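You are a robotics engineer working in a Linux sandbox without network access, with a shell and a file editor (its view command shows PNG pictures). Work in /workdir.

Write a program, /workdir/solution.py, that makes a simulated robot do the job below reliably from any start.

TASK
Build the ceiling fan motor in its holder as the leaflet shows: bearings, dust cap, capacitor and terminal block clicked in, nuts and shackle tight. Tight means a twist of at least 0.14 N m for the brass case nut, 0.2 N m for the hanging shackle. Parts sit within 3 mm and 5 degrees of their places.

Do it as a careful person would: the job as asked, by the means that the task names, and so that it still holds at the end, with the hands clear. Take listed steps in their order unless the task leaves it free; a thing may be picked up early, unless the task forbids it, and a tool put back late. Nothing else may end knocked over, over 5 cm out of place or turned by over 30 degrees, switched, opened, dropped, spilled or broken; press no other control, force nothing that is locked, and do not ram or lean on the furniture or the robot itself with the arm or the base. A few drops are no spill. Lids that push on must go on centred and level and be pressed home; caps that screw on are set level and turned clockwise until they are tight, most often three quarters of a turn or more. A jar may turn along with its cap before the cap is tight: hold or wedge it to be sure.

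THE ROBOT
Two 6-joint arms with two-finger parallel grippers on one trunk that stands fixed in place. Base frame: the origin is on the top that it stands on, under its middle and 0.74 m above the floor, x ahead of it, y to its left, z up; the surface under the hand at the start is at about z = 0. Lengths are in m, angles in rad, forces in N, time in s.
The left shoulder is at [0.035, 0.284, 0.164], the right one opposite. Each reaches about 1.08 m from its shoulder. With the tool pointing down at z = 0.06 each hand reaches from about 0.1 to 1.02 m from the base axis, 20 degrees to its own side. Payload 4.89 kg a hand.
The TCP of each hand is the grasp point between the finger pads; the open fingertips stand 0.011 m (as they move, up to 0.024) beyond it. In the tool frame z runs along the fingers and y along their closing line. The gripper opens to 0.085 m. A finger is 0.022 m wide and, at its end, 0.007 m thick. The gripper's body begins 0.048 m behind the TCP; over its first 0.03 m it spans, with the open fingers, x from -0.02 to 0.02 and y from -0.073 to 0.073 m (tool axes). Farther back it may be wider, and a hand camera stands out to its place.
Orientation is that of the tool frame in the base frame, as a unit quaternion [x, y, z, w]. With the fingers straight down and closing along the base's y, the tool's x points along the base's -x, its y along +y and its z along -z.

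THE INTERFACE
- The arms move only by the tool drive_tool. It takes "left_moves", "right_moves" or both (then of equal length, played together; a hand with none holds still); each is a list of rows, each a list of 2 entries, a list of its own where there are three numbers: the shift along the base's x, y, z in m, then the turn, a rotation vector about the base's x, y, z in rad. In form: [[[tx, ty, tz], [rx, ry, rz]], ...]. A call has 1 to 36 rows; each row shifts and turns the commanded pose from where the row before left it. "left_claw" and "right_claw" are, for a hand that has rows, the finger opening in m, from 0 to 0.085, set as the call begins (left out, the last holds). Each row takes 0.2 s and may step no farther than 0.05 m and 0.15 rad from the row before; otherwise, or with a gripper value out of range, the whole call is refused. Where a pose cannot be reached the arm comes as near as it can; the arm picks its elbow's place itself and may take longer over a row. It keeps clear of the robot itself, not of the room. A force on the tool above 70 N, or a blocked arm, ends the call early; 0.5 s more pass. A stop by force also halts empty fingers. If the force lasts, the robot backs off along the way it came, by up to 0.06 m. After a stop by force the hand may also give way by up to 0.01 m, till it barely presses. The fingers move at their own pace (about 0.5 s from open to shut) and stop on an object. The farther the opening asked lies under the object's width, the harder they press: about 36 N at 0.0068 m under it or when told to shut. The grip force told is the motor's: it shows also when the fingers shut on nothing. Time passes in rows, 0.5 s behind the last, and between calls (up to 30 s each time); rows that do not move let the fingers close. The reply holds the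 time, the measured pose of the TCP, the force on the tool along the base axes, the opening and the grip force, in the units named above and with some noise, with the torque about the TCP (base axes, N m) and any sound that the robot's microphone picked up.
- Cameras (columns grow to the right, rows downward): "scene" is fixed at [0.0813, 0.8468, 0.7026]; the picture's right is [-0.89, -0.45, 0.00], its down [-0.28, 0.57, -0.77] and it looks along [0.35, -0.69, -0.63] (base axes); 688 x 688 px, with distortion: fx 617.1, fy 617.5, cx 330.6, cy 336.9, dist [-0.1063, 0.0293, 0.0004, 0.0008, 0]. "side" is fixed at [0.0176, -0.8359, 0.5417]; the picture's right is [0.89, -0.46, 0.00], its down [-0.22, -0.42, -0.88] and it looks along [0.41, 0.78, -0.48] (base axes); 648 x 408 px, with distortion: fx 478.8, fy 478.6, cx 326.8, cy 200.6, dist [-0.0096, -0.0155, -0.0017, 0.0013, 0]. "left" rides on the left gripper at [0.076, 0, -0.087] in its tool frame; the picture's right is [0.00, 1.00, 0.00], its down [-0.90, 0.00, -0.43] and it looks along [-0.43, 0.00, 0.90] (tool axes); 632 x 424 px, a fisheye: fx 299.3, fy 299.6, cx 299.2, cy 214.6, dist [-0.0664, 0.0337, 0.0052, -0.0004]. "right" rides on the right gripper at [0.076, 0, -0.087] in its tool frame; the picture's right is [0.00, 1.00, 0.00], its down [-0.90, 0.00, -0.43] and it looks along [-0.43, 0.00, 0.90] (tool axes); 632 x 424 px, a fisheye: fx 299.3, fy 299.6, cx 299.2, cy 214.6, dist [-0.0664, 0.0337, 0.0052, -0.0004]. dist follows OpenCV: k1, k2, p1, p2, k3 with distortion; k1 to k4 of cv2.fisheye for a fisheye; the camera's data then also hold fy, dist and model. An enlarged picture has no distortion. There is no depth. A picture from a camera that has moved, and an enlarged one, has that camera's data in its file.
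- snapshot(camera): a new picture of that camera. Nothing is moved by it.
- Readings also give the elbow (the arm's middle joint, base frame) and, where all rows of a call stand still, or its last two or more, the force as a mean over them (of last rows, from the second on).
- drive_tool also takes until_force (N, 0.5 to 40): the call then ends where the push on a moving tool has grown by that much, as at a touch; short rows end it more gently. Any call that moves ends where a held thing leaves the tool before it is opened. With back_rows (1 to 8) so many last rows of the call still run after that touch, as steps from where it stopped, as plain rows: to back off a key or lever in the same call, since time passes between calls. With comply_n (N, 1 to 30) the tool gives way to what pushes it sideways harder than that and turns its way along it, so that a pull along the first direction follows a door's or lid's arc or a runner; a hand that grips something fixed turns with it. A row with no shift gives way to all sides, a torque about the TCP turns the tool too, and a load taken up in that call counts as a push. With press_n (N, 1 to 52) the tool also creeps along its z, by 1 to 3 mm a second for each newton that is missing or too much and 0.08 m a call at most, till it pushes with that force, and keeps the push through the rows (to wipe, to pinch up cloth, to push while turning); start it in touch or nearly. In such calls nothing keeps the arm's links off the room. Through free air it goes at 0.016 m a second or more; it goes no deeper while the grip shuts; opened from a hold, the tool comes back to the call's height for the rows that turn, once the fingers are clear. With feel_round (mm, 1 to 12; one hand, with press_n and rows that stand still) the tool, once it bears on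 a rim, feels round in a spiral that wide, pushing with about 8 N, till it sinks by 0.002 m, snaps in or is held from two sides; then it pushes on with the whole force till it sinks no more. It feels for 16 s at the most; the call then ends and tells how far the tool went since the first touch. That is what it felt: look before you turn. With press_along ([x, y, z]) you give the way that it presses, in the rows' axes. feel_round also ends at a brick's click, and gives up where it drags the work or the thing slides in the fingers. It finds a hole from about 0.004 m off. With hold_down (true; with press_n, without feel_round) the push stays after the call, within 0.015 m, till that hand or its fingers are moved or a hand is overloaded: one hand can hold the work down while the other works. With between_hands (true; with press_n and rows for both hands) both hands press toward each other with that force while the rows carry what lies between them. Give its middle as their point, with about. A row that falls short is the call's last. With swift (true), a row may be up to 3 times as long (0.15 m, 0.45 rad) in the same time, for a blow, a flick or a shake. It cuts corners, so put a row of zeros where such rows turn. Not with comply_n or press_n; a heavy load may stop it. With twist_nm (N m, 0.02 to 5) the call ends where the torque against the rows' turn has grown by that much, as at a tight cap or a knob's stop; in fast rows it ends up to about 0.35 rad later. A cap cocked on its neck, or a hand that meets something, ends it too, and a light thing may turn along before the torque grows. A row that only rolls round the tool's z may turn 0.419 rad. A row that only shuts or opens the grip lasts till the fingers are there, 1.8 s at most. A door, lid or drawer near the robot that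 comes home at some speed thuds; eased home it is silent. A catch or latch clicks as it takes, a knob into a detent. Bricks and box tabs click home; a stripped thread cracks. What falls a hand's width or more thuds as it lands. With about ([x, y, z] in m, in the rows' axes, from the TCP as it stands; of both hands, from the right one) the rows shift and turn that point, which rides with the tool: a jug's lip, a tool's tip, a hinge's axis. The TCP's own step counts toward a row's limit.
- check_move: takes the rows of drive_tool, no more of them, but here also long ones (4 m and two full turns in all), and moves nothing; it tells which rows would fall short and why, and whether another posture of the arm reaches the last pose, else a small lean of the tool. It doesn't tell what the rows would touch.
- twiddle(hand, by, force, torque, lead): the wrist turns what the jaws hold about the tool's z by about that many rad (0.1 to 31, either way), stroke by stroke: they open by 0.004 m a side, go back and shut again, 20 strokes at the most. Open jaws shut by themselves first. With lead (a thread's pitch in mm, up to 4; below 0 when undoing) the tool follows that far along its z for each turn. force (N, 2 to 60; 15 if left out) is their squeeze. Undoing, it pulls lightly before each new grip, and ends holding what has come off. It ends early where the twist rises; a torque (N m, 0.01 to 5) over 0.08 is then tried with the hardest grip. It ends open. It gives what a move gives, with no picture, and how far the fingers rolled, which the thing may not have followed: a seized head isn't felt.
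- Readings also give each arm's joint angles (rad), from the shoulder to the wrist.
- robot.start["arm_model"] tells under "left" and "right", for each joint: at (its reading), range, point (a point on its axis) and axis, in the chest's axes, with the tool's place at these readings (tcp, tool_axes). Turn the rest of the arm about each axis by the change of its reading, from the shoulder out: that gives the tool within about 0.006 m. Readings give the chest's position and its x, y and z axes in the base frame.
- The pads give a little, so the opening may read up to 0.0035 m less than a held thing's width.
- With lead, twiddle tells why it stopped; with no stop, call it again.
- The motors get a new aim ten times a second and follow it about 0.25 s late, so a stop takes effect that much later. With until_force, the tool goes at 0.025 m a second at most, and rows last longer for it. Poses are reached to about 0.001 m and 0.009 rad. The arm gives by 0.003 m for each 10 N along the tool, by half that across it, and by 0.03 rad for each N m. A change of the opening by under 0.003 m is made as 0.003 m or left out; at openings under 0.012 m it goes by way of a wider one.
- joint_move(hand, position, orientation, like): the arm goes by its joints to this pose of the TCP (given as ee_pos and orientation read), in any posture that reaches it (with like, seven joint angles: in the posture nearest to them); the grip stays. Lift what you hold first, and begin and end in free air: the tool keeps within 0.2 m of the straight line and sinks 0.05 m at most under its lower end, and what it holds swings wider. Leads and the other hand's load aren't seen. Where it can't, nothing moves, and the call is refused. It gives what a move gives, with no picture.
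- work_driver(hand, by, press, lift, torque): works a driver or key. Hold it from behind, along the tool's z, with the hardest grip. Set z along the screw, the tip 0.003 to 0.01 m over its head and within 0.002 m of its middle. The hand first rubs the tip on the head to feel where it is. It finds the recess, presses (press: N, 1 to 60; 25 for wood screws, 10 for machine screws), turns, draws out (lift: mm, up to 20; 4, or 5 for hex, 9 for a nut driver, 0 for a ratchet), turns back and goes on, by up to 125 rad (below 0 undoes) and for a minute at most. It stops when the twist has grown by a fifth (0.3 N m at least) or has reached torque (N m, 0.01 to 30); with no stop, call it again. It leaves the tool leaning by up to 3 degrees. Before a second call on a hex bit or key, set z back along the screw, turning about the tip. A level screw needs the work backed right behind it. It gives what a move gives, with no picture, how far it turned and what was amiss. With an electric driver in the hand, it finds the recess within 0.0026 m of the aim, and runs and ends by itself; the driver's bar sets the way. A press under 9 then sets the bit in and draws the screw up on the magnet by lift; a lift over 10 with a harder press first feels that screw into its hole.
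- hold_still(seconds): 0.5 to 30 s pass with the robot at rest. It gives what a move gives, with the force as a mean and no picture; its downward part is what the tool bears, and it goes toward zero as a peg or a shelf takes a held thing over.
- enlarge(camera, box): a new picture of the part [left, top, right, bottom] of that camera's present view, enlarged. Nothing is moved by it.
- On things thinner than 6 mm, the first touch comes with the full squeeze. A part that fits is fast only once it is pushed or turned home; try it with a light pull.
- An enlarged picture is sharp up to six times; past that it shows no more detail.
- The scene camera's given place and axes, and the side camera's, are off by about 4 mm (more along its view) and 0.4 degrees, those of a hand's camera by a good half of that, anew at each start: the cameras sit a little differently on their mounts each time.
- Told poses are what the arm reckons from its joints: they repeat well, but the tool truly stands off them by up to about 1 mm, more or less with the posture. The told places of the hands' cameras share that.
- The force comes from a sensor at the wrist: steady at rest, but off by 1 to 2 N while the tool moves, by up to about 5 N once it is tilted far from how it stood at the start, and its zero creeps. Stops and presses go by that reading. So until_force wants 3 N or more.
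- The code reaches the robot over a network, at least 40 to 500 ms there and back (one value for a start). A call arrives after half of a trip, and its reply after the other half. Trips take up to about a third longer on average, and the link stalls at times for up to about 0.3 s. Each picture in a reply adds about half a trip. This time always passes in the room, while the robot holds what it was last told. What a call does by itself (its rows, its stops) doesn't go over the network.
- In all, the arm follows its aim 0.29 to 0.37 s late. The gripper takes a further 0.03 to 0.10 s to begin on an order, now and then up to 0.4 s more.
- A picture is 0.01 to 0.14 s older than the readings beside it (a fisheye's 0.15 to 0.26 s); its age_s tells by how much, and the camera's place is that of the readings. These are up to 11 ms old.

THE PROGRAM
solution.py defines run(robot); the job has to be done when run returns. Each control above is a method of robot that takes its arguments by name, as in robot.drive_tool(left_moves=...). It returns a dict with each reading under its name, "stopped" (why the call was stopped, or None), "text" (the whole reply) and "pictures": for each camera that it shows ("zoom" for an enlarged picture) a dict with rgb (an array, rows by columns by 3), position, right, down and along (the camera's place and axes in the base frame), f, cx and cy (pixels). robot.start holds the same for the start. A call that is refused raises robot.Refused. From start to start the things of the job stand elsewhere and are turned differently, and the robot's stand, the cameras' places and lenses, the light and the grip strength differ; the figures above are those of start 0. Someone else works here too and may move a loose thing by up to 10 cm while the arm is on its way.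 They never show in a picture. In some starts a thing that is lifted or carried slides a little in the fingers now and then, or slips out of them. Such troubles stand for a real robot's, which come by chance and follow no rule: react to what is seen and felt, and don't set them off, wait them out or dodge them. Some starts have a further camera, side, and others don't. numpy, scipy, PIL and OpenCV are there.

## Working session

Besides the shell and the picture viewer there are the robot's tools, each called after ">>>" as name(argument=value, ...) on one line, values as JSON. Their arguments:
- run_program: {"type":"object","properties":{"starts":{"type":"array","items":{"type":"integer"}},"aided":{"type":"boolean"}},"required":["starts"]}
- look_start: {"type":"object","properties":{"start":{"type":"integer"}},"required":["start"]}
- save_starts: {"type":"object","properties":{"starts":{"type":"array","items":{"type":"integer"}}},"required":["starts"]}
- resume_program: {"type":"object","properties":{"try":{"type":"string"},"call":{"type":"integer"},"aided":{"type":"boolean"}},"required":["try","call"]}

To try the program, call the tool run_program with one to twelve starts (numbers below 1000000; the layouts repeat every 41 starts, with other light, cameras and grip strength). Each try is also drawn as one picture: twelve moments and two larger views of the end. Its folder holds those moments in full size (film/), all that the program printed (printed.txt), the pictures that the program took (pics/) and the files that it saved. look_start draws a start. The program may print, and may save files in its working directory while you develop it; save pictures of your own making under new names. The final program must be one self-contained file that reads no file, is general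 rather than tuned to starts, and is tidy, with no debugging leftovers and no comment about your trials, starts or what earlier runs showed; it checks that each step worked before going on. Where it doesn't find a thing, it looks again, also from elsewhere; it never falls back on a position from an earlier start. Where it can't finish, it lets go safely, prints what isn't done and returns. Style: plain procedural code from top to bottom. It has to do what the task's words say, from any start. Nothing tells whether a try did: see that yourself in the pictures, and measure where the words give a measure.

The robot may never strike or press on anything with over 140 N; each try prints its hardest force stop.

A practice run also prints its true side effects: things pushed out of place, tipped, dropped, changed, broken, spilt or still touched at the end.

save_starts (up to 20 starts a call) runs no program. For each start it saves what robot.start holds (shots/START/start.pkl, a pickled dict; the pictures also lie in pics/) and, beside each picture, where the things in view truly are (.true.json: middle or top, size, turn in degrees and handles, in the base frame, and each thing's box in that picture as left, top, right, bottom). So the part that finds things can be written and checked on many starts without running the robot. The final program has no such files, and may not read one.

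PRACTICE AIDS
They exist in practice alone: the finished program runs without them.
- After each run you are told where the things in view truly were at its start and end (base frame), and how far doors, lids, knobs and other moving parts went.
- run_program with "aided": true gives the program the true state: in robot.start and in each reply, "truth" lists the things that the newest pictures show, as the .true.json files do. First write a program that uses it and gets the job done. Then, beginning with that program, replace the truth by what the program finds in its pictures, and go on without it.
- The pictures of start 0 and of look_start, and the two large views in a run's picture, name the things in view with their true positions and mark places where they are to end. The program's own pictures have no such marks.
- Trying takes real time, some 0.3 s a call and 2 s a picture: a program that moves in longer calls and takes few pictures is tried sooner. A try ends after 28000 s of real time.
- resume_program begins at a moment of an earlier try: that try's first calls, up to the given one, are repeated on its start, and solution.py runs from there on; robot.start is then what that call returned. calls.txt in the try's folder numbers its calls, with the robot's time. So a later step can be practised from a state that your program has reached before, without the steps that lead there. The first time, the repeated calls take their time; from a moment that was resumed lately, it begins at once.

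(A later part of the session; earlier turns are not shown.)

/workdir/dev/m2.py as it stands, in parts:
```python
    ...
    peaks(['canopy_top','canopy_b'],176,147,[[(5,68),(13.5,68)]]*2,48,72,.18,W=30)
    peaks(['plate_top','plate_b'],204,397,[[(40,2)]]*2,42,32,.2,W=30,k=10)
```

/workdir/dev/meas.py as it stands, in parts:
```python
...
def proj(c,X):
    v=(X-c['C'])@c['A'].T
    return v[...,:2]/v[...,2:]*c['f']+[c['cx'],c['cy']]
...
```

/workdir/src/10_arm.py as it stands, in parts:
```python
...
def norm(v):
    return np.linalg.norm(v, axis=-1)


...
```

>>> run_program(starts=[1,2,3,4,5,6,7,8,9,10,11,12])

```text
start 1: the program ran to its end; ended at 49 s after 41 calls; force stops 0; side effects: none; picture: runs/008_start1/film.png
truly, at the start (base frame, m): bright rotor ring middle [0.311, 0.355, 0.01], turned 80.0 degrees; rewound stator middle [0.46, -0.209, 0.082], turned -96.0 degrees; brass spacer middle [0.339, -0.334, 0.01], turned 85.0 degrees; small copper-brown cover middle [0.417, 0.178, 0.019], turned -93.0 degrees; case washer middle [0.427, -0.308, 0.021], turned -89.0 degrees; case washer middle [0.428, -0.354, 0.021], turned -89.0 degrees; case washer middle [0.428, -0.4, 0.021], turned -89.0 degrees; blue carrier plate middle [0.138, -0.017, 0.014], turned 60.0 degrees; black rubber sleeve middle [0.556, -0.421, 0.014], turned 17.0 degrees; copper-brown canopy middle [0.252, 0.205, 0.034], turned 52.0 degrees; red-sealed bearing middle [0.28, -0.309, 0.005], turned 6.0 degrees; brass case nut middle [0.552, -0.324, 0.01], turned -178.0 degrees; brass case nut middle [0.379, -0.471, 0.01], turned -30.0 degrees; brass case nut middle [0.229, -0.309, 0.01], turned 137.0 degrees; blue-sealed bearing middle [0.168, -0.118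, 0.006], turned -73.0 degrees; steel dust cap middle [0.487, -0.489, 0.006], turned -68.0 degrees
truly, at the end (base frame, m): bright rotor ring middle [0.311, 0.355, 0.01], turned 80.0 degrees; rewound stator middle [0.46, -0.209, 0.082], turned -96.0 degrees; brass spacer middle [0.339, -0.334, 0.01], turned 85.0 degrees; small copper-brown cover middle [0.417, 0.178, 0.019], turned -93.0 degrees; case washer middle [0.427, -0.308, 0.021], turned -89.0 degrees; case washer middle [0.428, -0.354, 0.021], turned -89.0 degrees; case washer middle [0.428, -0.4, 0.021], turned -89.0 degrees; blue carrier plate middle [0.138, -0.017, 0.014], turned 60.0 degrees; black rubber sleeve middle [0.556, -0.421, 0.014], turned 17.0 degrees; copper-brown canopy middle [0.252, 0.205, 0.034], turned 52.0 degrees; red-sealed bearing middle [0.28, -0.309, 0.005], turned 6.0 degrees; brass case nut middle [0.552, -0.324, 0.01], turned -178.0 degrees; brass case nut middle [0.379, -0.471, 0.01], turned -30.0 degrees; brass case nut middle [0.229, -0.309, 0.01], turned 137.0 degrees; blue-sealed bearing middle [0.168, -0.118, 0.006], turned -73.0 degrees; steel dust cap middle [0.487, -0.489, 0.006], turned -68.0 degrees

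start 2: the program ran to its end; ended at 59 s after 41 calls; force stops 0; side effects: none; picture: runs/008_start2/film.png
truly, at the start (base frame, m): bright rotor ring middle [0.592, 0.391, 0.01], turned 19.0 degrees; rewound stator middle [0.395, -0.197, 0.082], turned -91.0 degrees; brass spacer middle [0.151, -0.223, 0.01], turned -53.0 degrees; small copper-brown cover middle [0.401, 0.198, 0.019], turned -103.0 degrees; case washer middle [0.435, -0.295, 0.021], turned -90.0 degrees; case washer middle [0.435, -0.341, 0.021], turned -90.0 degrees; case washer middle [0.435, -0.387, 0.021], turned -90.0 degrees; blue carrier plate middle [0.444, 0.365, 0.014], turned -161.0 degrees; black rubber sleeve middle [0.567, -0.337, 0.014], turned -31.0 degrees; copper-brown canopy middle [0.15, 0.023, 0.034], turned -16.0 degrees; red-sealed bearing middle [0.484, 0.022, 0.005], turned -47.0 degrees; brass case nut middle [0.112, -0.17, 0.01], turned -14.0 degrees; brass case nut middle [0.244, -0.052, 0.01], turned 119.0 degrees; brass case nut middle [0.313, -0.272, 0.01], turned -32.0 degrees; blue-sealed bearing middle [0.157, -0.143, 0.006], turned 17.0 degrees; steel dust cap middle [0.118, -0.25, 0.006], turned -179.0 degrees
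truly, at the end (base frame, m): bright rotor ring middle [0.592, 0.391, 0.01], turned 19.0 degrees; rewound stator middle [0.395, -0.197, 0.082], turned -91.0 degrees; brass spacer middle [0.151, -0.223, 0.01], turned -53.0 degrees; small copper-brown cover middle [0.401, 0.198, 0.019], turned -103.0 degrees; case washer middle [0.435, -0.295, 0.021], turned -90.0 degrees; case washer middle [0.435, -0.341, 0.021], turned -90.0 degrees; case washer middle [0.435, -0.387, 0.021], turned -90.0 degrees; blue carrier plate middle [0.444, 0.365, 0.014], turned -161.0 degrees; black rubber sleeve middle [0.567, -0.337, 0.014], turned -31.0 degrees; copper-brown canopy middle [0.15, 0.023, 0.034], turned -16.0 degrees; red-sealed bearing middle [0.484, 0.022, 0.005], turned -47.0 degrees; brass case nut middle [0.112, -0.17, 0.01], turned -14.0 degrees; brass case nut middle [0.244, -0.052, 0.01], turned 119.0 degrees; brass case nut middle [0.313, -0.272, 0.01], turned -32.0 degrees; blue-sealed bearing middle [0.157, -0.143, 0.006], turned 17.0 degrees; steel dust cap middle [0.118, -0.25, 0.006], turned -179.0 degrees

start 3: the program ran to its end; ended at 48 s after 41 calls; force stops 0; side effects: none; picture: runs/008_start3/film.png
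truly, at the start (base frame, m): bright rotor ring middle [0.564, 0.387, 0.01], turned 50.0 degrees; rewound stator middle [0.436, -0.203, 0.082], turned -107.0 degrees; brass spacer middle [0.234, -0.273, 0.007], turned 39.0 degrees; small copper-brown cover middle [0.425, 0.176, 0.019], turned -94.0 degrees; case washer middle [0.404, -0.345, 0.021], turned -68.0 degrees; case washer middle [0.421, -0.388, 0.021], turned -68.0 degrees; case washer middle [0.439, -0.43, 0.021], turned -68.0 degrees; blue carrier plate middle [0.31, 0.378, 0.014], turned 90.0 degrees; black rubber sleeve middle [0.574, -0.282, 0.014], turned 176.0 degrees; copper-brown canopy middle [0.114, 0.095, 0.034], turned 40.0 degrees; red-sealed bearing middle [0.314, -0.153, 0.005], turned -13.0 degrees; brass case nut middle [0.24, -0.161, 0.01], turned 173.0 degrees; brass case nut middle [0.335, -0.206, 0.01], turned 156.0 degrees; brass case nut middle [0.399, -0.479, 0.022], turned -83.0 degrees; blue-sealed bearing middle [0.267, -0.305, 0.006], turned 126.0 degrees; steel dust cap middle [0.216, -0.06, 0.006], turned -51.0 degrees
truly, at the end (base frame, m): bright rotor ring middle [0.564, 0.387, 0.01], turned 50.0 degrees; rewound stator middle [0.436, -0.203, 0.082], turned -107.0 degrees; brass spacer middle [0.234, -0.273, 0.007], turned 39.0 degrees; small copper-brown cover middle [0.425, 0.176, 0.019], turned -94.0 degrees; case washer middle [0.404, -0.345, 0.021], turned -68.0 degrees; case washer middle [0.421, -0.388, 0.021], turned -68.0 degrees; case washer middle [0.439, -0.43, 0.021], turned -68.0 degrees; blue carrier plate middle [0.31, 0.378, 0.014], turned 90.0 degrees; black rubber sleeve middle [0.574, -0.282, 0.014], turned 176.0 degrees; copper-brown canopy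 middle [0.114, 0.095, 0.034], turned 40.0 degrees; red-sealed bearing middle [0.314, -0.153, 0.005], turned -13.0 degrees; brass case nut middle [0.24, -0.161, 0.01], turned 173.0 degrees; brass case nut middle [0.335, -0.206, 0.01], turned 156.0 degrees; brass case nut middle [0.399, -0.479, 0.022], turned -83.0 degrees; blue-sealed bearing middle [0.267, -0.305, 0.006], turned 126.0 degrees; steel dust cap middle [0.216, -0.06, 0.006], turned -51.0 degrees

start 4: the program ran to its end; ended at 47 s after 41 calls; force stops 0; side effects: none; picture: runs/008_start4/film.png
truly, at the start (base frame, m): bright rotor ring middle [0.533, 0.332, 0.01], turned 109.0 degrees; rewound stator middle [0.407, -0.244, 0.082], turned -78.0 degrees; brass spacer middle [0.213, -0.484, 0.007], turned 25.0 degrees; small copper-brown cover middle [0.383, 0.138, 0.019], turned -89.0 degrees; case washer middle [0.375, -0.347, 0.021], turned -91.0 degrees; case washer middle [0.374, -0.393, 0.021], turned -91.0 degrees; case washer middle [0.374, -0.439, 0.021], turned -91.0 degrees; blue carrier plate middle [0.245, 0.229, 0.014], turned 88.0 degrees; black rubber sleeve middle [0.213, -0.353, 0.014], turned 167.0 degrees; copper-brown canopy middle [0.143, 0.087, 0.034], turned -116.0 degrees; red-sealed bearing middle [0.437, -0.076, 0.005], turned 63.0 degrees; brass case nut middle [0.404, -0.508, 0.01], turned -173.0 degrees; brass case nut middle [0.284, -0.264, 0.01], turned 165.0 degrees; brass case nut middle [0.487, -0.438, 0.01], turned -125.0 degrees; blue-sealed bearing middle [0.265, -0.379, 0.006], turned 54.0 degrees; steel dust cap middle [0.184, -0.077, 0.006], turned -179.0 degrees
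truly, at the end (base frame, m): bright rotor ring middle [0.533, 0.332, 0.01], turned 109.0 degrees; rewound stator middle [0.407, -0.244, 0.082], turned -78.0 degrees; brass spacer middle [0.213, -0.484, 0.007], turned 25.0 degrees; small copper-brown cover middle [0.383, 0.138, 0.019], turned -89.0 degrees; case washer middle [0.375, -0.347, 0.021], turned -91.0 degrees; case washer middle [0.374, -0.393, 0.021], turned -91.0 degrees; case washer middle [0.374, -0.439, 0.021], turned -91.0 degrees; blue carrier plate middle [0.245, 0.229, 0.014], turned 88.0 degrees; black rubber sleeve middle [0.213, -0.353, 0.014], turned 167.0 degrees; copper-brown canopy middle [0.143, 0.087, 0.034], turned -116.0 degrees; red-sealed bearing middle [0.437, -0.076, 0.005], turned 63.0 degrees; brass case nut middle [0.404, -0.508, 0.01], turned -173.0 degrees; brass case nut middle [0.284, -0.264, 0.01], turned 165.0 degrees; brass case nut middle [0.487, -0.438, 0.01], turned -125.0 degrees; blue-sealed bearing middle [0.265, -0.379, 0.006], turned 54.0 degrees; steel dust cap middle [0.184, -0.077, 0.006], turned -179.0 degrees

start 5: the program ran to its end; ended at 52 s after 41 calls; force stops 0; side effects: none; picture: runs/008_start5/film.png
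truly, at the start (base frame, m): bright rotor ring middle [0.588, 0.284, 0.01], turned -86.0 degrees; rewound stator middle [0.167, -0.17, 0.078], turned 51.0 degrees; brass spacer middle [0.511, -0.494, 0.019], turned -15.0 degrees; small copper-brown cover middle [0.397, 0.121, 0.019], turned -92.0 degrees; case washer middle [0.464, -0.403, 0.021], turned -97.0 degrees; case washer middle [0.459, -0.449, 0.021], turned -97.0 degrees; case washer middle [0.454, -0.495, 0.021], turned -97.0 degrees; blue carrier plate middle [0.243, 0.17, 0.014], turned -60.0 degrees; black rubber sleeve middle [0.515, -0.562, 0.014], turned 108.0 degrees; copper-brown canopy middle [0.168, 0.039, 0.034], turned -7.0 degrees; red-sealed bearing middle [0.328, -0.297, 0.005], turned 105.0 degrees; brass case nut middle [0.25, -0.406, 0.01], turned 52.0 degrees; brass case nut middle [0.276, -0.293, 0.01], turned -178.0 degrees; brass case nut middle [0.576, -0.479, 0.01], turned -152.0 degrees; blue-sealed bearing middle [0.192, -0.514, 0.006], turned 44.0 degrees; steel dust cap middle [0.331, -0.409, 0.006], turned -66.0 degrees
truly, at the end (base frame, m): bright rotor ring middle [0.588, 0.284, 0.01], turned -86.0 degrees; rewound stator middle [0.167, -0.17, 0.078], turned 51.0 degrees; brass spacer middle [0.511, -0.494, 0.019], turned -15.0 degrees; small copper-brown cover middle [0.397, 0.121, 0.019], turned -92.0 degrees; case washer middle [0.464, -0.403, 0.021], turned -97.0 degrees; case washer middle [0.459, -0.449, 0.021], turned -97.0 degrees; case washer middle [0.454, -0.495, 0.021], turned -97.0 degrees; blue carrier plate middle [0.243, 0.17, 0.014], turned -60.0 degrees; black rubber sleeve middle [0.515, -0.562, 0.014], turned 108.0 degrees; copper-brown canopy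 middle [0.168, 0.039, 0.034], turned -7.0 degrees; red-sealed bearing middle [0.328, -0.297, 0.005], turned 105.0 degrees; brass case nut middle [0.25, -0.406, 0.01], turned 52.0 degrees; brass case nut middle [0.276, -0.293, 0.01], turned -178.0 degrees; brass case nut middle [0.576, -0.479, 0.01], turned -152.0 degrees; blue-sealed bearing middle [0.192, -0.514, 0.006], turned 44.0 degrees; steel dust cap middle [0.331, -0.409, 0.006], turned -66.0 degrees

start 6: the program ran to its end; ended at 56 s after 42 calls; force stops 0; side effects: none; picture: runs/008_start6/film.png
truly, at the start (base frame, m): bright rotor ring middle [0.444, 0.241, 0.01], turned -177.0 degrees; rewound stator middle [0.402, -0.279, 0.082], turned -83.0 degrees; brass spacer middle [0.356, -0.584, 0.007], turned 108.0 degrees; small copper-brown cover middle [0.39, 0.08, 0.019], turned -90.0 degrees; case washer middle [0.35, -0.423, 0.021], turned -93.0 degrees; case washer middle [0.348, -0.469, 0.021], turned -93.0 degrees; case washer middle [0.345, -0.515, 0.021], turned -93.0 degrees; blue carrier plate middle [0.281, 0.263, 0.014], turned -82.0 degrees; black rubber sleeve middle [0.207, -0.388, 0.014], turned 153.0 degrees; copper-brown canopy middle [0.142, 0.07, 0.034], turned 79.0 degrees; red-sealed bearing middle [0.226, -0.244, 0.005], turned -8.0 degrees; brass case nut middle [0.198, -0.161, 0.01], turned -8.0 degrees; brass case nut middle [0.322, -0.342, 0.01], turned -58.0 degrees; brass case nut middle [0.279, -0.359, 0.01], turned -87.0 degrees; blue-sealed bearing middle [0.104, -0.026, 0.006], turned -45.0 degrees; steel dust cap middle [0.12, -0.239, 0.006], turned 129.0 degrees
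truly, at the end (base frame, m): bright rotor ring middle [0.444, 0.241, 0.01], turned -177.0 degrees; rewound stator middle [0.402, -0.279, 0.082], turned -83.0 degrees; brass spacer middle [0.356, -0.584, 0.007], turned 108.0 degrees; small copper-brown cover middle [0.39, 0.08, 0.019], turned -90.0 degrees; case washer middle [0.35, -0.423, 0.021], turned -93.0 degrees; case washer middle [0.348, -0.469, 0.021], turned -93.0 degrees; case washer middle [0.345, -0.515, 0.021], turned -93.0 degrees; blue carrier plate middle [0.281, 0.263, 0.014], turned -82.0 degrees; black rubber sleeve middle [0.207, -0.388, 0.014], turned 153.0 degrees; copper-brown canopy middle [0.142, 0.07, 0.034], turned 79.0 degrees; red-sealed bearing middle [0.226, -0.244, 0.005], turned -8.0 degrees; brass case nut middle [0.198, -0.161, 0.01], turned -8.0 degrees; brass case nut middle [0.322, -0.342, 0.01], turned -58.0 degrees; brass case nut middle [0.279, -0.359, 0.01], turned -87.0 degrees; blue-sealed bearing middle [0.104, -0.026, 0.006], turned -45.0 degrees; steel dust cap middle [0.12, -0.239, 0.006], turned 129.0 degrees

start 7: the program ran to its end; ended at 43 s after 41 calls; force stops 0; side effects: none; picture: runs/008_start7/film.png
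truly, at the start (base frame, m): bright rotor ring middle [0.538, 0.366, 0.01], turned 84.0 degrees; rewound stator middle [0.16, -0.062, 0.078], turned -77.0 degrees; brass spacer middle [0.172, -0.169, 0.011], turned -8.0 degrees; small copper-brown cover middle [0.44, 0.18, 0.019], turned -90.0 degrees; case washer middle [0.432, -0.308, 0.021], turned -87.0 degrees; case washer middle [0.435, -0.354, 0.021], turned -87.0 degrees; case washer middle [0.437, -0.399, 0.021], turned -87.0 degrees; blue carrier plate middle [0.392, 0.349, 0.014], turned 169.0 degrees; black rubber sleeve middle [0.529, -0.297, 0.014], turned -132.0 degrees; copper-brown canopy middle [0.176, 0.073, 0.034], turned 29.0 degrees; red-sealed bearing middle [0.197, -0.159, 0.005], turned -54.0 degrees; brass case nut middle [0.374, -0.422, 0.022], turned 169.0 degrees; brass case nut middle [0.362, -0.166, 0.01], turned -65.0 degrees; brass case nut middle [0.584, -0.35, 0.014], turned -154.0 degrees; blue-sealed bearing middle [0.619, -0.333, 0.006], turned 14.0 degrees; steel dust cap middle [0.151, -0.294, 0.006], turned -19.0 degrees
truly, at the end (base frame, m): bright rotor ring middle [0.538, 0.366, 0.01], turned 84.0 degrees; rewound stator middle [0.16, -0.062, 0.078], turned -77.0 degrees; brass spacer middle [0.172, -0.169, 0.011], turned -8.0 degrees; small copper-brown cover middle [0.44, 0.18, 0.019], turned -90.0 degrees; case washer middle [0.432, -0.308, 0.021], turned -87.0 degrees; case washer middle [0.435, -0.354, 0.021], turned -87.0 degrees; case washer middle [0.437, -0.399, 0.021], turned -87.0 degrees; blue carrier plate middle [0.392, 0.349, 0.014], turned 169.0 degrees; black rubber sleeve middle [0.529, -0.297, 0.014], turned -132.0 degrees; copper-brown canopy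 middle [0.176, 0.073, 0.034], turned 29.0 degrees; red-sealed bearing middle [0.197, -0.159, 0.005], turned -54.0 degrees; brass case nut middle [0.374, -0.422, 0.022], turned 169.0 degrees; brass case nut middle [0.362, -0.166, 0.01], turned -65.0 degrees; brass case nut middle [0.584, -0.35, 0.014], turned -154.0 degrees; blue-sealed bearing middle [0.619, -0.333, 0.006], turned 14.0 degrees; steel dust cap middle [0.151, -0.294, 0.006], turned -19.0 degrees

start 8: the program ran to its end; ended at 46 s after 42 calls; force stops 0; side effects: none; picture: runs/008_start8/film.png
truly, at the start (base frame, m): bright rotor ring middle [0.42, 0.26, 0.01], turned 85.0 degrees; rewound stator middle [0.44, -0.299, 0.082], turned -84.0 degrees; brass spacer middle [0.243, -0.432, 0.007], turned 81.0 degrees; small copper-brown cover middle [0.419, 0.087, 0.019], turned -98.0 degrees; case washer middle [0.434, -0.407, 0.021], turned -88.0 degrees; case washer middle [0.435, -0.453, 0.021], turned -88.0 degrees; case washer middle [0.437, -0.499, 0.021], turned -88.0 degrees; blue carrier plate middle [0.241, 0.164, 0.014], turned -105.0 degrees; black rubber sleeve middle [0.183, -0.376, 0.026], turned -85.0 degrees; copper-brown canopy middle [0.193, 0.022, 0.034], turned 139.0 degrees; red-sealed bearing middle [0.181, -0.173, 0.005], turned -40.0 degrees; brass case nut middle [0.482, -0.212, 0.01], turned -7.0 degrees; brass case nut middle [0.216, -0.092, 0.014], turned -11.0 degrees; brass case nut middle [0.225, -0.246, 0.01], turned -167.0 degrees; blue-sealed bearing middle [0.193, -0.081, 0.006], turned 57.0 degrees; steel dust cap middle [0.182, -0.396, 0.006], turned -106.0 degrees
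truly, at the end (base frame, m): bright rotor ring middle [0.42, 0.26, 0.01], turned 85.0 degrees; rewound stator middle [0.44, -0.299, 0.082], turned -84.0 degrees; brass spacer middle [0.243, -0.432, 0.007], turned 81.0 degrees; small copper-brown cover middle [0.419, 0.087, 0.019], turned -98.0 degrees; case washer middle [0.434, -0.407, 0.021], turned -88.0 degrees; case washer middle [0.435, -0.453, 0.021], turned -88.0 degrees; case washer middle [0.437, -0.499, 0.021], turned -88.0 degrees; blue carrier plate middle [0.241, 0.164, 0.014], turned -105.0 degrees; black rubber sleeve middle [0.183, -0.376, 0.026], turned -85.0 degrees; copper-brown canopy middle [0.193, 0.022, 0.034], turned 139.0 degrees; red-sealed bearing middle [0.181, -0.173, 0.005], turned -40.0 degrees; brass case nut middle [0.482, -0.212, 0.01], turned -7.0 degrees; brass case nut middle [0.216, -0.092, 0.014], turned -11.0 degrees; brass case nut middle [0.225, -0.246, 0.01], turned -167.0 degrees; blue-sealed bearing middle [0.193, -0.081, 0.006], turned 57.0 degrees; steel dust cap middle [0.182, -0.396, 0.006], turned -106.0 degrees

start 9: the program ran to its end; ended at 49 s after 41 calls; force stops 0; side effects: none; picture: runs/008_start9/film.png
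truly, at the start (base frame, m): bright rotor ring middle [0.551, 0.431, 0.01], turned 164.0 degrees; rewound stator middle [0.408, -0.129, 0.082], turned -88.0 degrees; brass spacer middle [0.419, -0.044, 0.007], turned -78.0 degrees; small copper-brown cover middle [0.39, 0.23, 0.019], turned -90.0 degrees; case washer middle [0.388, -0.246, 0.021], turned -90.0 degrees; case washer middle [0.388, -0.292, 0.021], turned -90.0 degrees; case washer middle [0.388, -0.338, 0.021], turned -90.0 degrees; blue carrier plate middle [0.341, 0.406, 0.014], turned -100.0 degrees; black rubber sleeve middle [0.296, -0.25, 0.009], turned 99.0 degrees; copper-brown canopy middle [0.23, 0.273, 0.034], turned 92.0 degrees; red-sealed bearing middle [0.11, -0.001, 0.005], turned 149.0 degrees; brass case nut middle [0.561, -0.244, 0.01], turned 34.0 degrees; brass case nut middle [0.415, -0.403, 0.01], turned 92.0 degrees; brass case nut middle [0.216, -0.371, 0.01], turned 55.0 degrees; blue-sealed bearing middle [0.515, -0.271, 0.006], turned 136.0 degrees; steel dust cap middle [0.103, -0.072, 0.006], turned -28.0 degrees
truly, at the end (base frame, m): bright rotor ring middle [0.551, 0.431, 0.01], turned 164.0 degrees; rewound stator middle [0.408, -0.129, 0.082], turned -88.0 degrees; brass spacer middle [0.419, -0.044, 0.007], turned -78.0 degrees; small copper-brown cover middle [0.39, 0.23, 0.019], turned -90.0 degrees; case washer middle [0.388, -0.246, 0.021], turned -90.0 degrees; case washer middle [0.388, -0.292, 0.021], turned -90.0 degrees; case washer middle [0.388, -0.338, 0.021], turned -90.0 degrees; blue carrier plate middle [0.341, 0.406, 0.014], turned -100.0 degrees; black rubber sleeve middle [0.296, -0.25, 0.009], turned 99.0 degrees; copper-brown canopy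 middle [0.23, 0.273, 0.034], turned 92.0 degrees; red-sealed bearing middle [0.11, -0.001, 0.005], turned 149.0 degrees; brass case nut middle [0.561, -0.244, 0.01], turned 34.0 degrees; brass case nut middle [0.415, -0.403, 0.01], turned 92.0 degrees; brass case nut middle [0.216, -0.371, 0.01], turned 55.0 degrees; blue-sealed bearing middle [0.515, -0.271, 0.006], turned 136.0 degrees; steel dust cap middle [0.103, -0.072, 0.006], turned -28.0 degrees

start 10: the program ran to its end; ended at 63 s after 41 calls; force stops 0; side effects: none; picture: runs/008_start10/film.png
truly, at the start (base frame, m): bright rotor ring middle [0.545, 0.374, 0.01], turned 106.0 degrees; rewound stator middle [0.383, -0.182, 0.082], turned -85.0 degrees; brass spacer middle [0.194, -0.153, 0.007], turned 0.0 degrees; small copper-brown cover middle [0.355, 0.215, 0.019], turned -95.0 degrees; case washer middle [0.374, -0.307, 0.021], turned -92.0 degrees; case washer middle [0.373, -0.353, 0.021], turned -92.0 degrees; case washer middle [0.371, -0.399, 0.021], turned -92.0 degrees; blue carrier plate middle [0.155, 0.188, 0.014], turned 12.0 degrees; black rubber sleeve middle [0.196, -0.187, 0.014], turned -88.0 degrees; copper-brown canopy middle [0.148, -0.03, 0.034], turned -58.0 degrees; red-sealed bearing middle [0.374, -0.494, 0.005], turned 126.0 degrees; brass case nut middle [0.144, -0.148, 0.022], turned 40.0 degrees; brass case nut middle [0.453, -0.361, 0.01], turned -25.0 degrees; brass case nut middle [0.286, -0.25, 0.01], turned 125.0 degrees; blue-sealed bearing middle [0.568, -0.282, 0.006], turned -151.0 degrees; steel dust cap middle [0.127, -0.154, 0.006], turned -139.0 degrees
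truly, at the end (base frame, m): bright rotor ring middle [0.545, 0.374, 0.01], turned 106.0 degrees; rewound stator middle [0.383, -0.182, 0.082], turned -85.0 degrees; brass spacer middle [0.194, -0.153, 0.007], turned 0.0 degrees; small copper-brown cover middle [0.355, 0.215, 0.019], turned -95.0 degrees; case washer middle [0.374, -0.307, 0.021], turned -92.0 degrees; case washer middle [0.373, -0.353, 0.021], turned -92.0 degrees; case washer middle [0.371, -0.399, 0.021], turned -92.0 degrees; blue carrier plate middle [0.155, 0.188, 0.014], turned 12.0 degrees; black rubber sleeve middle [0.196, -0.187, 0.014], turned -88.0 degrees; copper-brown canopy middle [0.148, -0.03, 0.034], turned -58.0 degrees; red-sealed bearing middle [0.374, -0.494, 0.005], turned 126.0 degrees; brass case nut middle [0.144, -0.148, 0.022], turned 40.0 degrees; brass case nut middle [0.453, -0.361, 0.01], turned -25.0 degrees; brass case nut middle [0.286, -0.25, 0.01], turned 125.0 degrees; blue-sealed bearing middle [0.568, -0.282, 0.006], turned -151.0 degrees; steel dust cap middle [0.127, -0.154, 0.006], turned -139.0 degrees

start 11: the program ran to its end; ended at 57 s after 41 calls; force stops 0; side effects: none; picture: runs/008_start11/film.png
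truly, at the start (base frame, m): bright rotor ring middle [0.502, 0.369, 0.01], turned -1.0 degrees; rewound stator middle [0.447, -0.206, 0.082], turned -81.0 degrees; brass spacer middle [0.313, -0.344, 0.007], turned 33.0 degrees; small copper-brown cover middle [0.43, 0.182, 0.019], turned -90.0 degrees; case washer middle [0.439, -0.32, 0.021], turned -89.0 degrees; case washer middle [0.44, -0.366, 0.021], turned -89.0 degrees; case washer middle [0.441, -0.412, 0.021], turned -89.0 degrees; blue carrier plate middle [0.219, 0.334, 0.014], turned 26.0 degrees; black rubber sleeve middle [0.251, -0.451, 0.014], turned -119.0 degrees; copper-brown canopy middle [0.275, 0.152, 0.034], turned -89.0 degrees; red-sealed bearing middle [0.485, -0.023, 0.005], turned 33.0 degrees; brass case nut middle [0.356, -0.336, 0.01], turned -174.0 degrees; brass case nut middle [0.354, -0.393, 0.01], turned 160.0 degrees; brass case nut middle [0.556, -0.383, 0.01], turned -109.0 degrees; blue-sealed bearing middle [0.483, -0.081, 0.006], turned 180.0 degrees; steel dust cap middle [0.186, -0.081, 0.006], turned 43.0 degrees
truly, at the end (base frame, m): bright rotor ring middle [0.502, 0.369, 0.01], turned -1.0 degrees; rewound stator middle [0.447, -0.206, 0.082], turned -81.0 degrees; brass spacer middle [0.313, -0.344, 0.007], turned 33.0 degrees; small copper-brown cover middle [0.43, 0.182, 0.019], turned -90.0 degrees; case washer middle [0.439, -0.32, 0.021], turned -89.0 degrees; case washer middle [0.44, -0.366, 0.021], turned -89.0 degrees; case washer middle [0.441, -0.412, 0.021], turned -89.0 degrees; blue carrier plate middle [0.219, 0.334, 0.014], turned 26.0 degrees; black rubber sleeve middle [0.251, -0.451, 0.014], turned -119.0 degrees; copper-brown canopy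 middle [0.275, 0.152, 0.034], turned -89.0 degrees; red-sealed bearing middle [0.485, -0.023, 0.005], turned 33.0 degrees; brass case nut middle [0.356, -0.336, 0.01], turned -174.0 degrees; brass case nut middle [0.354, -0.393, 0.01], turned 160.0 degrees; brass case nut middle [0.556, -0.383, 0.01], turned -109.0 degrees; blue-sealed bearing middle [0.483, -0.081, 0.006], turned 180.0 degrees; steel dust cap middle [0.186, -0.081, 0.006], turned 43.0 degrees

start 12: the program ran to its end; ended at 48 s after 41 calls; force stops 0; side effects: none; picture: runs/008_start12/film.png
truly, at the start (base frame, m): bright rotor ring middle [0.615, 0.302, 0.01], turned 158.0 degrees; rewound stator middle [0.463, -0.197, 0.082], turned -89.0 degrees; brass spacer middle [0.452, -0.465, 0.007], turned -14.0 degrees; small copper-brown cover middle [0.425, 0.207, 0.019], turned -81.0 degrees; case washer middle [0.438, -0.309, 0.021], turned -90.0 degrees; case washer middle [0.438, -0.355, 0.021], turned -90.0 degrees; case washer middle [0.438, -0.401, 0.021], turned -90.0 degrees; blue carrier plate middle [0.324, 0.384, 0.014], turned 93.0 degrees; black rubber sleeve middle [0.288, -0.371, 0.014], turned 154.0 degrees; copper-brown canopy middle [0.141, 0.116, 0.034], turned 39.0 degrees; red-sealed bearing middle [0.096, -0.297, 0.005], turned -27.0 degrees; brass case nut middle [0.279, -0.235, 0.01], turned 47.0 degrees; brass case nut middle [0.34, -0.177, 0.01], turned -65.0 degrees; brass case nut middle [0.37, -0.342, 0.022], turned -171.0 degrees; blue-sealed bearing middle [0.168, -0.09, 0.006], turned 180.0 degrees; steel dust cap middle [0.6, -0.333, 0.006], turned 88.0 degrees
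truly, at the end (base frame, m): bright rotor ring middle [0.615, 0.302, 0.01], turned 158.0 degrees; rewound stator middle [0.463, -0.197, 0.082], turned -89.0 degrees; brass spacer middle [0.452, -0.465, 0.007], turned -14.0 degrees; small copper-brown cover middle [0.425, 0.207, 0.019], turned -81.0 degrees; case washer middle [0.438, -0.309, 0.021], turned -90.0 degrees; case washer middle [0.438, -0.355, 0.021], turned -90.0 degrees; case washer middle [0.438, -0.401, 0.021], turned -90.0 degrees; blue carrier plate middle [0.324, 0.384, 0.014], turned 93.0 degrees; black rubber sleeve middle [0.288, -0.371, 0.014], turned 154.0 degrees; copper-brown canopy middle [0.141, 0.116, 0.034], turned 39.0 degrees; red-sealed bearing middle [0.096, -0.297, 0.005], turned -27.0 degrees; brass case nut middle [0.279, -0.235, 0.01], turned 47.0 degrees; brass case nut middle [0.34, -0.177, 0.01], turned -65.0 degrees; brass case nut middle [0.37, -0.342, 0.022], turned -171.0 degrees; blue-sealed bearing middle [0.168, -0.09, 0.006], turned 180.0 degrees; steel dust cap middle [0.6, -0.333, 0.006], turned 88.0 degrees
```

```bash
cd /workdir; ls -l --time-style=full-iso runs/008_start*/s_left5.png | cut -c35-; cat > dev/ortho.py <<'EOF'
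import numpy as np, cv2, json, glob, sys
def load(f):
    c=json.load(open(f[:-4]+'.json')); c['rgb']=np.ascontiguousarray(cv2.imread(f)[:,:,::-1]); return c
def ortho(d,ppm=1000,z=.008,x0=.04,x1=.74,y0=-.64,y1=.52):
    x,y=np.meshgrid(np.arange(x0,x1,1/ppm),np.arange(y0,y1,1/ppm),indexing='ij')
    out=np.zeros(x.shape+(3,),np.uint8); best=np.full(x.shape,9.)
    for f in sorted(glob.glob(d+'/s_*.png')):
        c=load(f); A=np.array([c['right'],c['down'],c['along']]); D=np.dstack([x,y,0*x+z])-c['position']; v=D@A.T
        u=(v[...,0]/v[...,2]*c['f']+c['cx']).astype(np.float32); w=(v[...,1]/v[...,2]*c['f']+c['cy']).astype(np.float32)
        cost=np.hypot(D[...,0],D[...,1])+((u<0)|(u>631)|(w<0)|(w>631))*9+((v[...,1]/v[...,2]>.12)&(abs(v[...,0]/v[...,2])>.28))*1
        m=cost<best; out[m]=cv2.remap(c['rgb'],u,w,1)[m]; best[m]=cost[m]
    return out[:,:,::-1].copy()
if __name__=='__main__':
    ims=[ortho(d,830) for d in sys.argv[1:]]
    cv2.imwrite('/workdir/dev/m.png',np.vstack([np.hstack(ims[i:i+2]) for i in range(0,len(ims),2)]))
EOF
python3 dev/ortho.py runs/008_start{4,7,8,9,10,11}
```

```text
26-12-25 06:44:42.162825333 +0000 runs/008_start1/s_left5.png
26-12-25 06:44:01.986823639 +0000 runs/008_start10/s_left5.png
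26-12-25 06:44:01.490823618 +0000 runs/008_start11/s_left5.png
26-12-25 06:44:40.389835654 +0000 runs/008_start12/s_left5.png
26-12-25 06:44:59.214826053 +0000 runs/008_start2/s_left5.png
26-12-25 06:44:57.802825993 +0000 runs/008_start3/s_left5.png
26-12-25 06:44:34.530825011 +0000 runs/008_start4/s_left5.png
26-12-25 06:44:44.438825429 +0000 runs/008_start5/s_left5.png
26-12-25 06:44:01.954823637 +0000 runs/008_start6/s_left5.png
26-12-25 06:44:58.102826006 +0000 runs/008_start7/s_left5.png
26-12-25 06:43:58.190823479 +0000 runs/008_start8/s_left5.png
26-12-25 06:45:02.566826194 +0000 runs/008_start9/s_left5.png
```

View /workdir/dev/m.png

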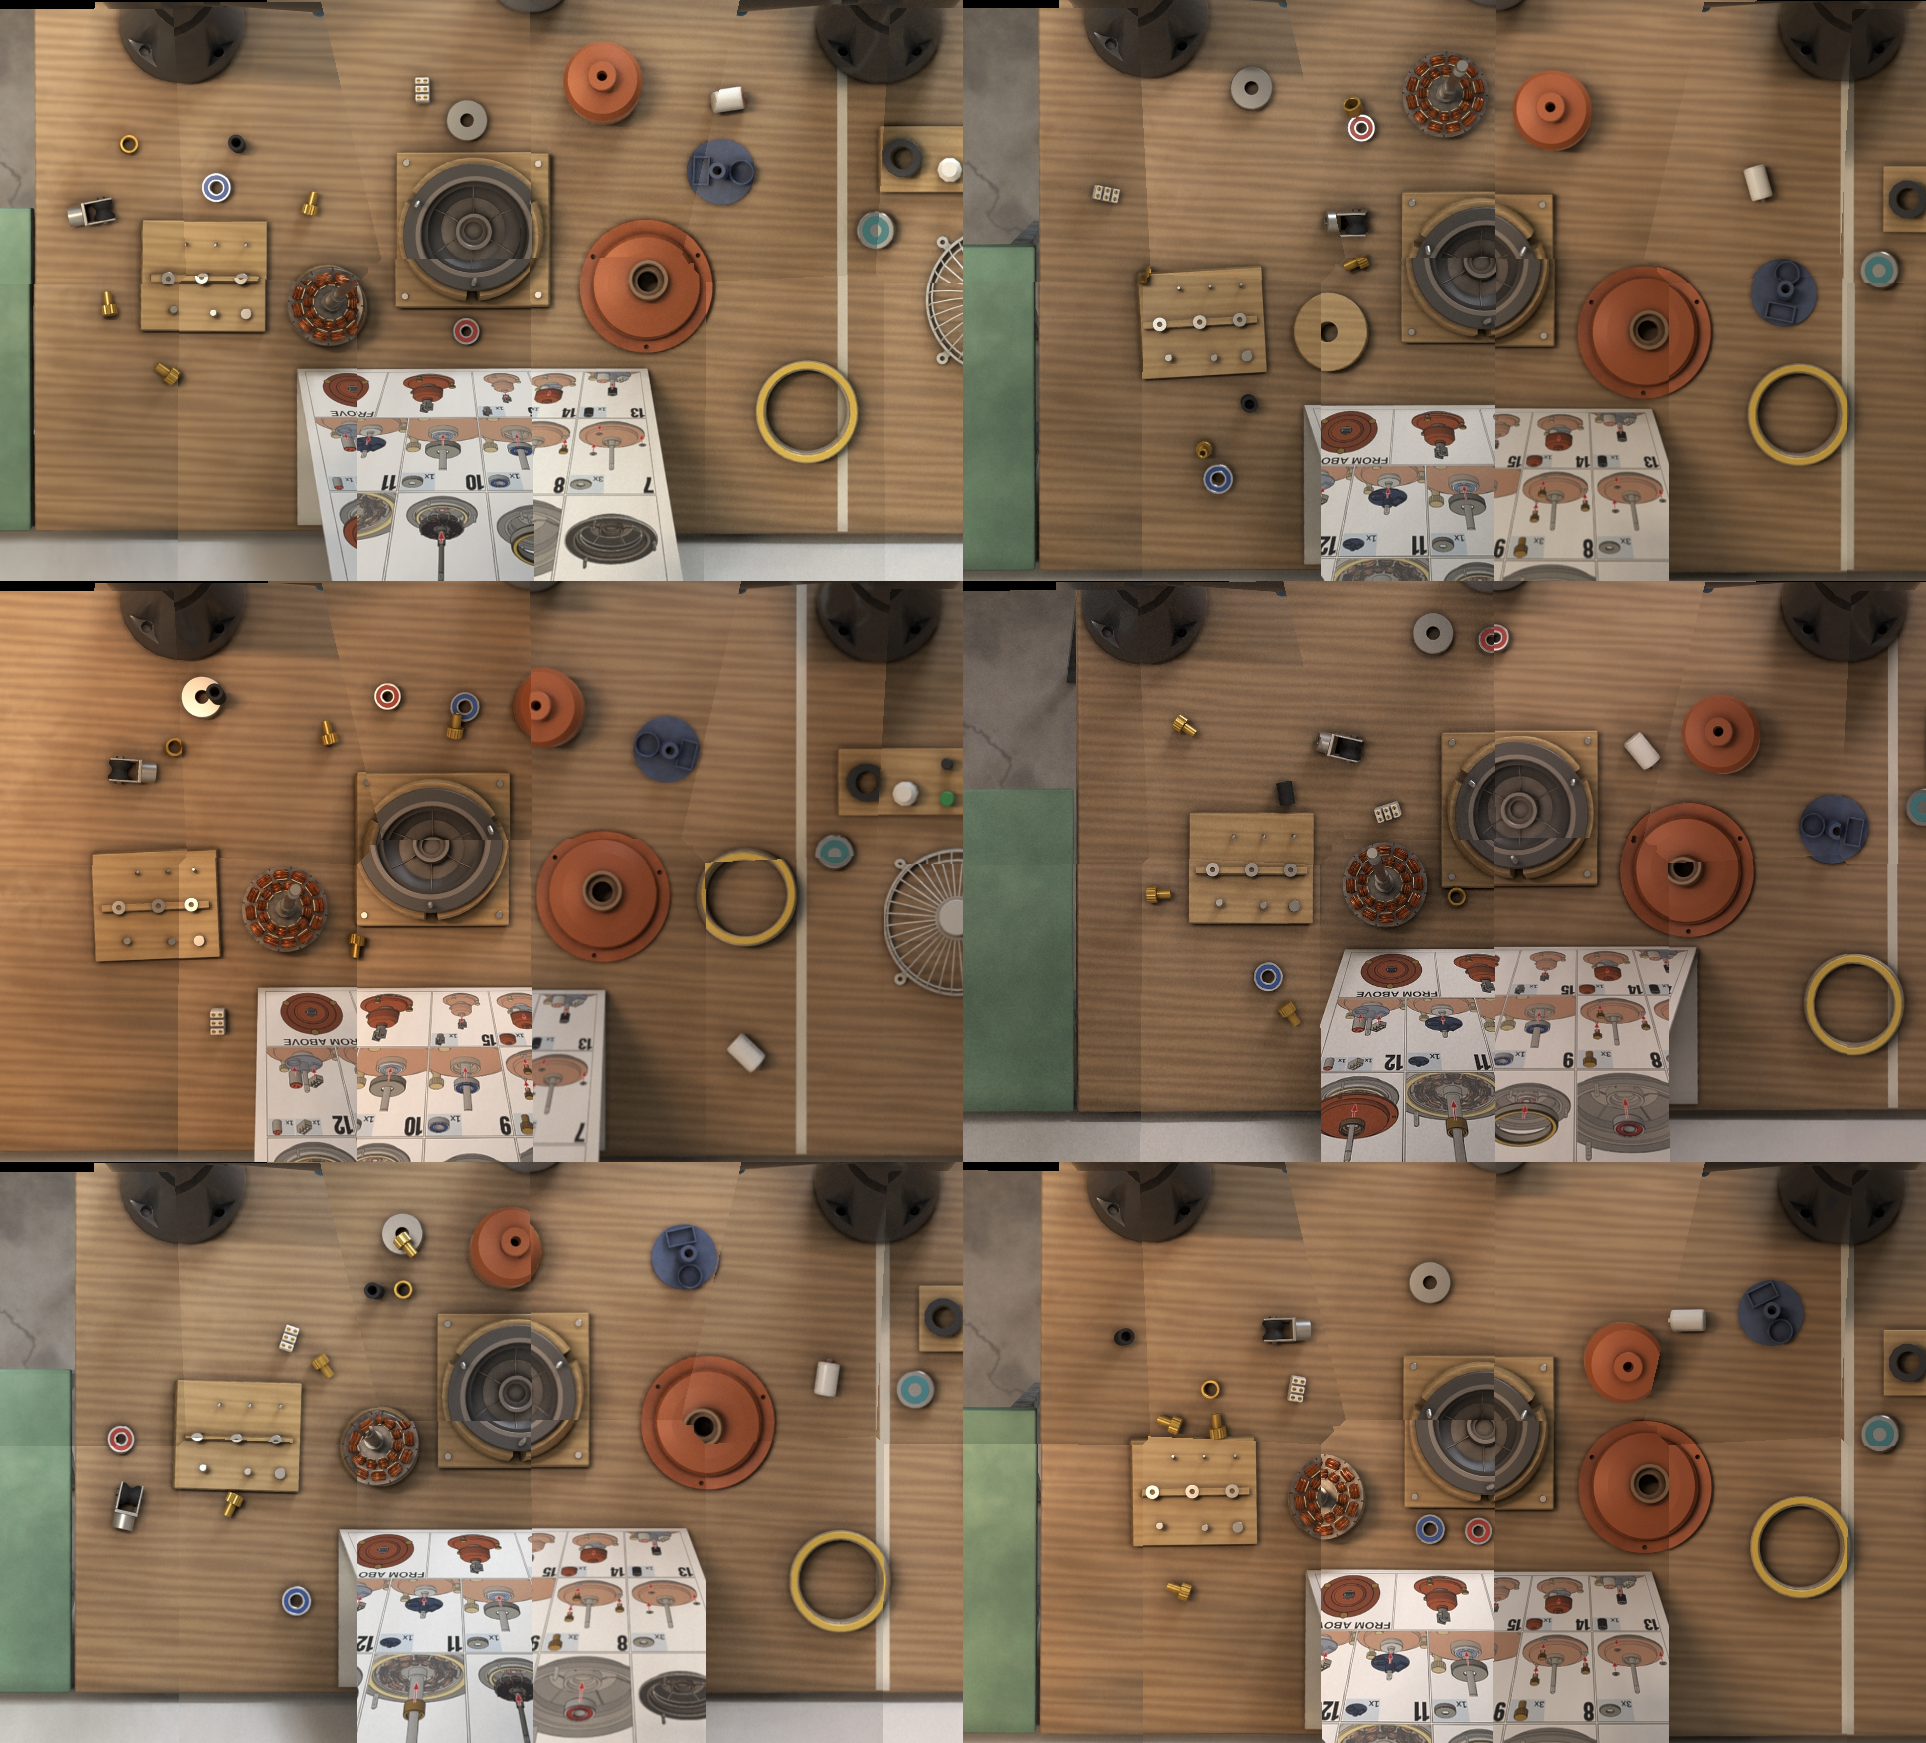

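```bash
cd /workdir
cat > dev/m4.py <<'EOF'
from meas import *
def rect(n,o,e1,e2,a0,a1,b0,b1,k,step=5,gam=.7):
    c=load(n); a=np.arange(a0,a1,1/k); b=np.arange(b0,b1,1/k)
    X=np.array(o,float)+a[None,:,None]*np.array(e1)+b[:,None,None]*np.array(e2)
    uv=proj(c,X).astype(np.float32); im=cv2.remap(c['rgb'][:,:,::-1].copy(),uv[...,0],uv[...,1],2)
    im=(255*(im/255.)**gam).astype(np.uint8); g=im.copy()
    for v in range(a0,a1,step):
        u=int(round((v-a0)*k)); cv2.line(g,(u,0),(u,1999),(0,255,255),1); cv2.putText(im,str(v),(u+1,10),0,.35,(0,0,200),1);cv2.putText(g,str(v),(u+1,10),0,.35,(0,0,200),1)
    for v in range(b0,b1,step):
        u=int(round((v-b0)*k)); cv2.line(g,(0,u),(1999,u),(0,255,255),1); cv2.putText(im,str(v),(1,u-1),0,.35,(0,0,200),1);cv2.putText(g,str(v),(1,u-1),0,.35,(0,0,200),1)
    return cv2.addWeighted(im,.65,g,.35,0)
def ax(d): d=np.radians(d); return [np.cos(d),np.sin(d),0],[np.sin(d),-np.cos(d),0]
def sheet(rows):
    R=[]
    for r in rows:
        H=max(i.shape[0] for i in r); R.append(np.hstack([np.pad(i,((0,H-i.shape[0]),(0,4),(0,0))) for i in r]))
    Wd=max(r.shape[1] for r in R); cv2.imwrite('/workdir/dev/m.png',np.vstack([np.pad(r,((0,4),(0,Wd-r.shape[1]),(0,0))) for r in R]))
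if __name__=='__main__':
    c=load('stator_b'); d=np.array([441,-148,0])-c['C']; d[2]=0; d/=np.linalg.norm(d); e=[-d[1],d[0],0]
    sheet([[rect('nut_top',[238,-57,10],*ax(30),-20,20,-15,15,9),rect('shackle_top',[232,-113,15],*ax(0),-35,40,-25,25,7),rect('block_top',[530,-240,18],*ax(10),-25,25,-15,15,8),rect('capac_top',[235,272,13],*ax(-21),-30,30,-20,20,8)],
    [rect('plate_top',[204,397,7],*ax(-13),-45,45,-45,45,6),rect('stator_b',[441,-148,0],[0,0,1],e,10,170,-20,20,8)]])
EOF
cd dev; python3 m4.py
```

```text
(no output)
```

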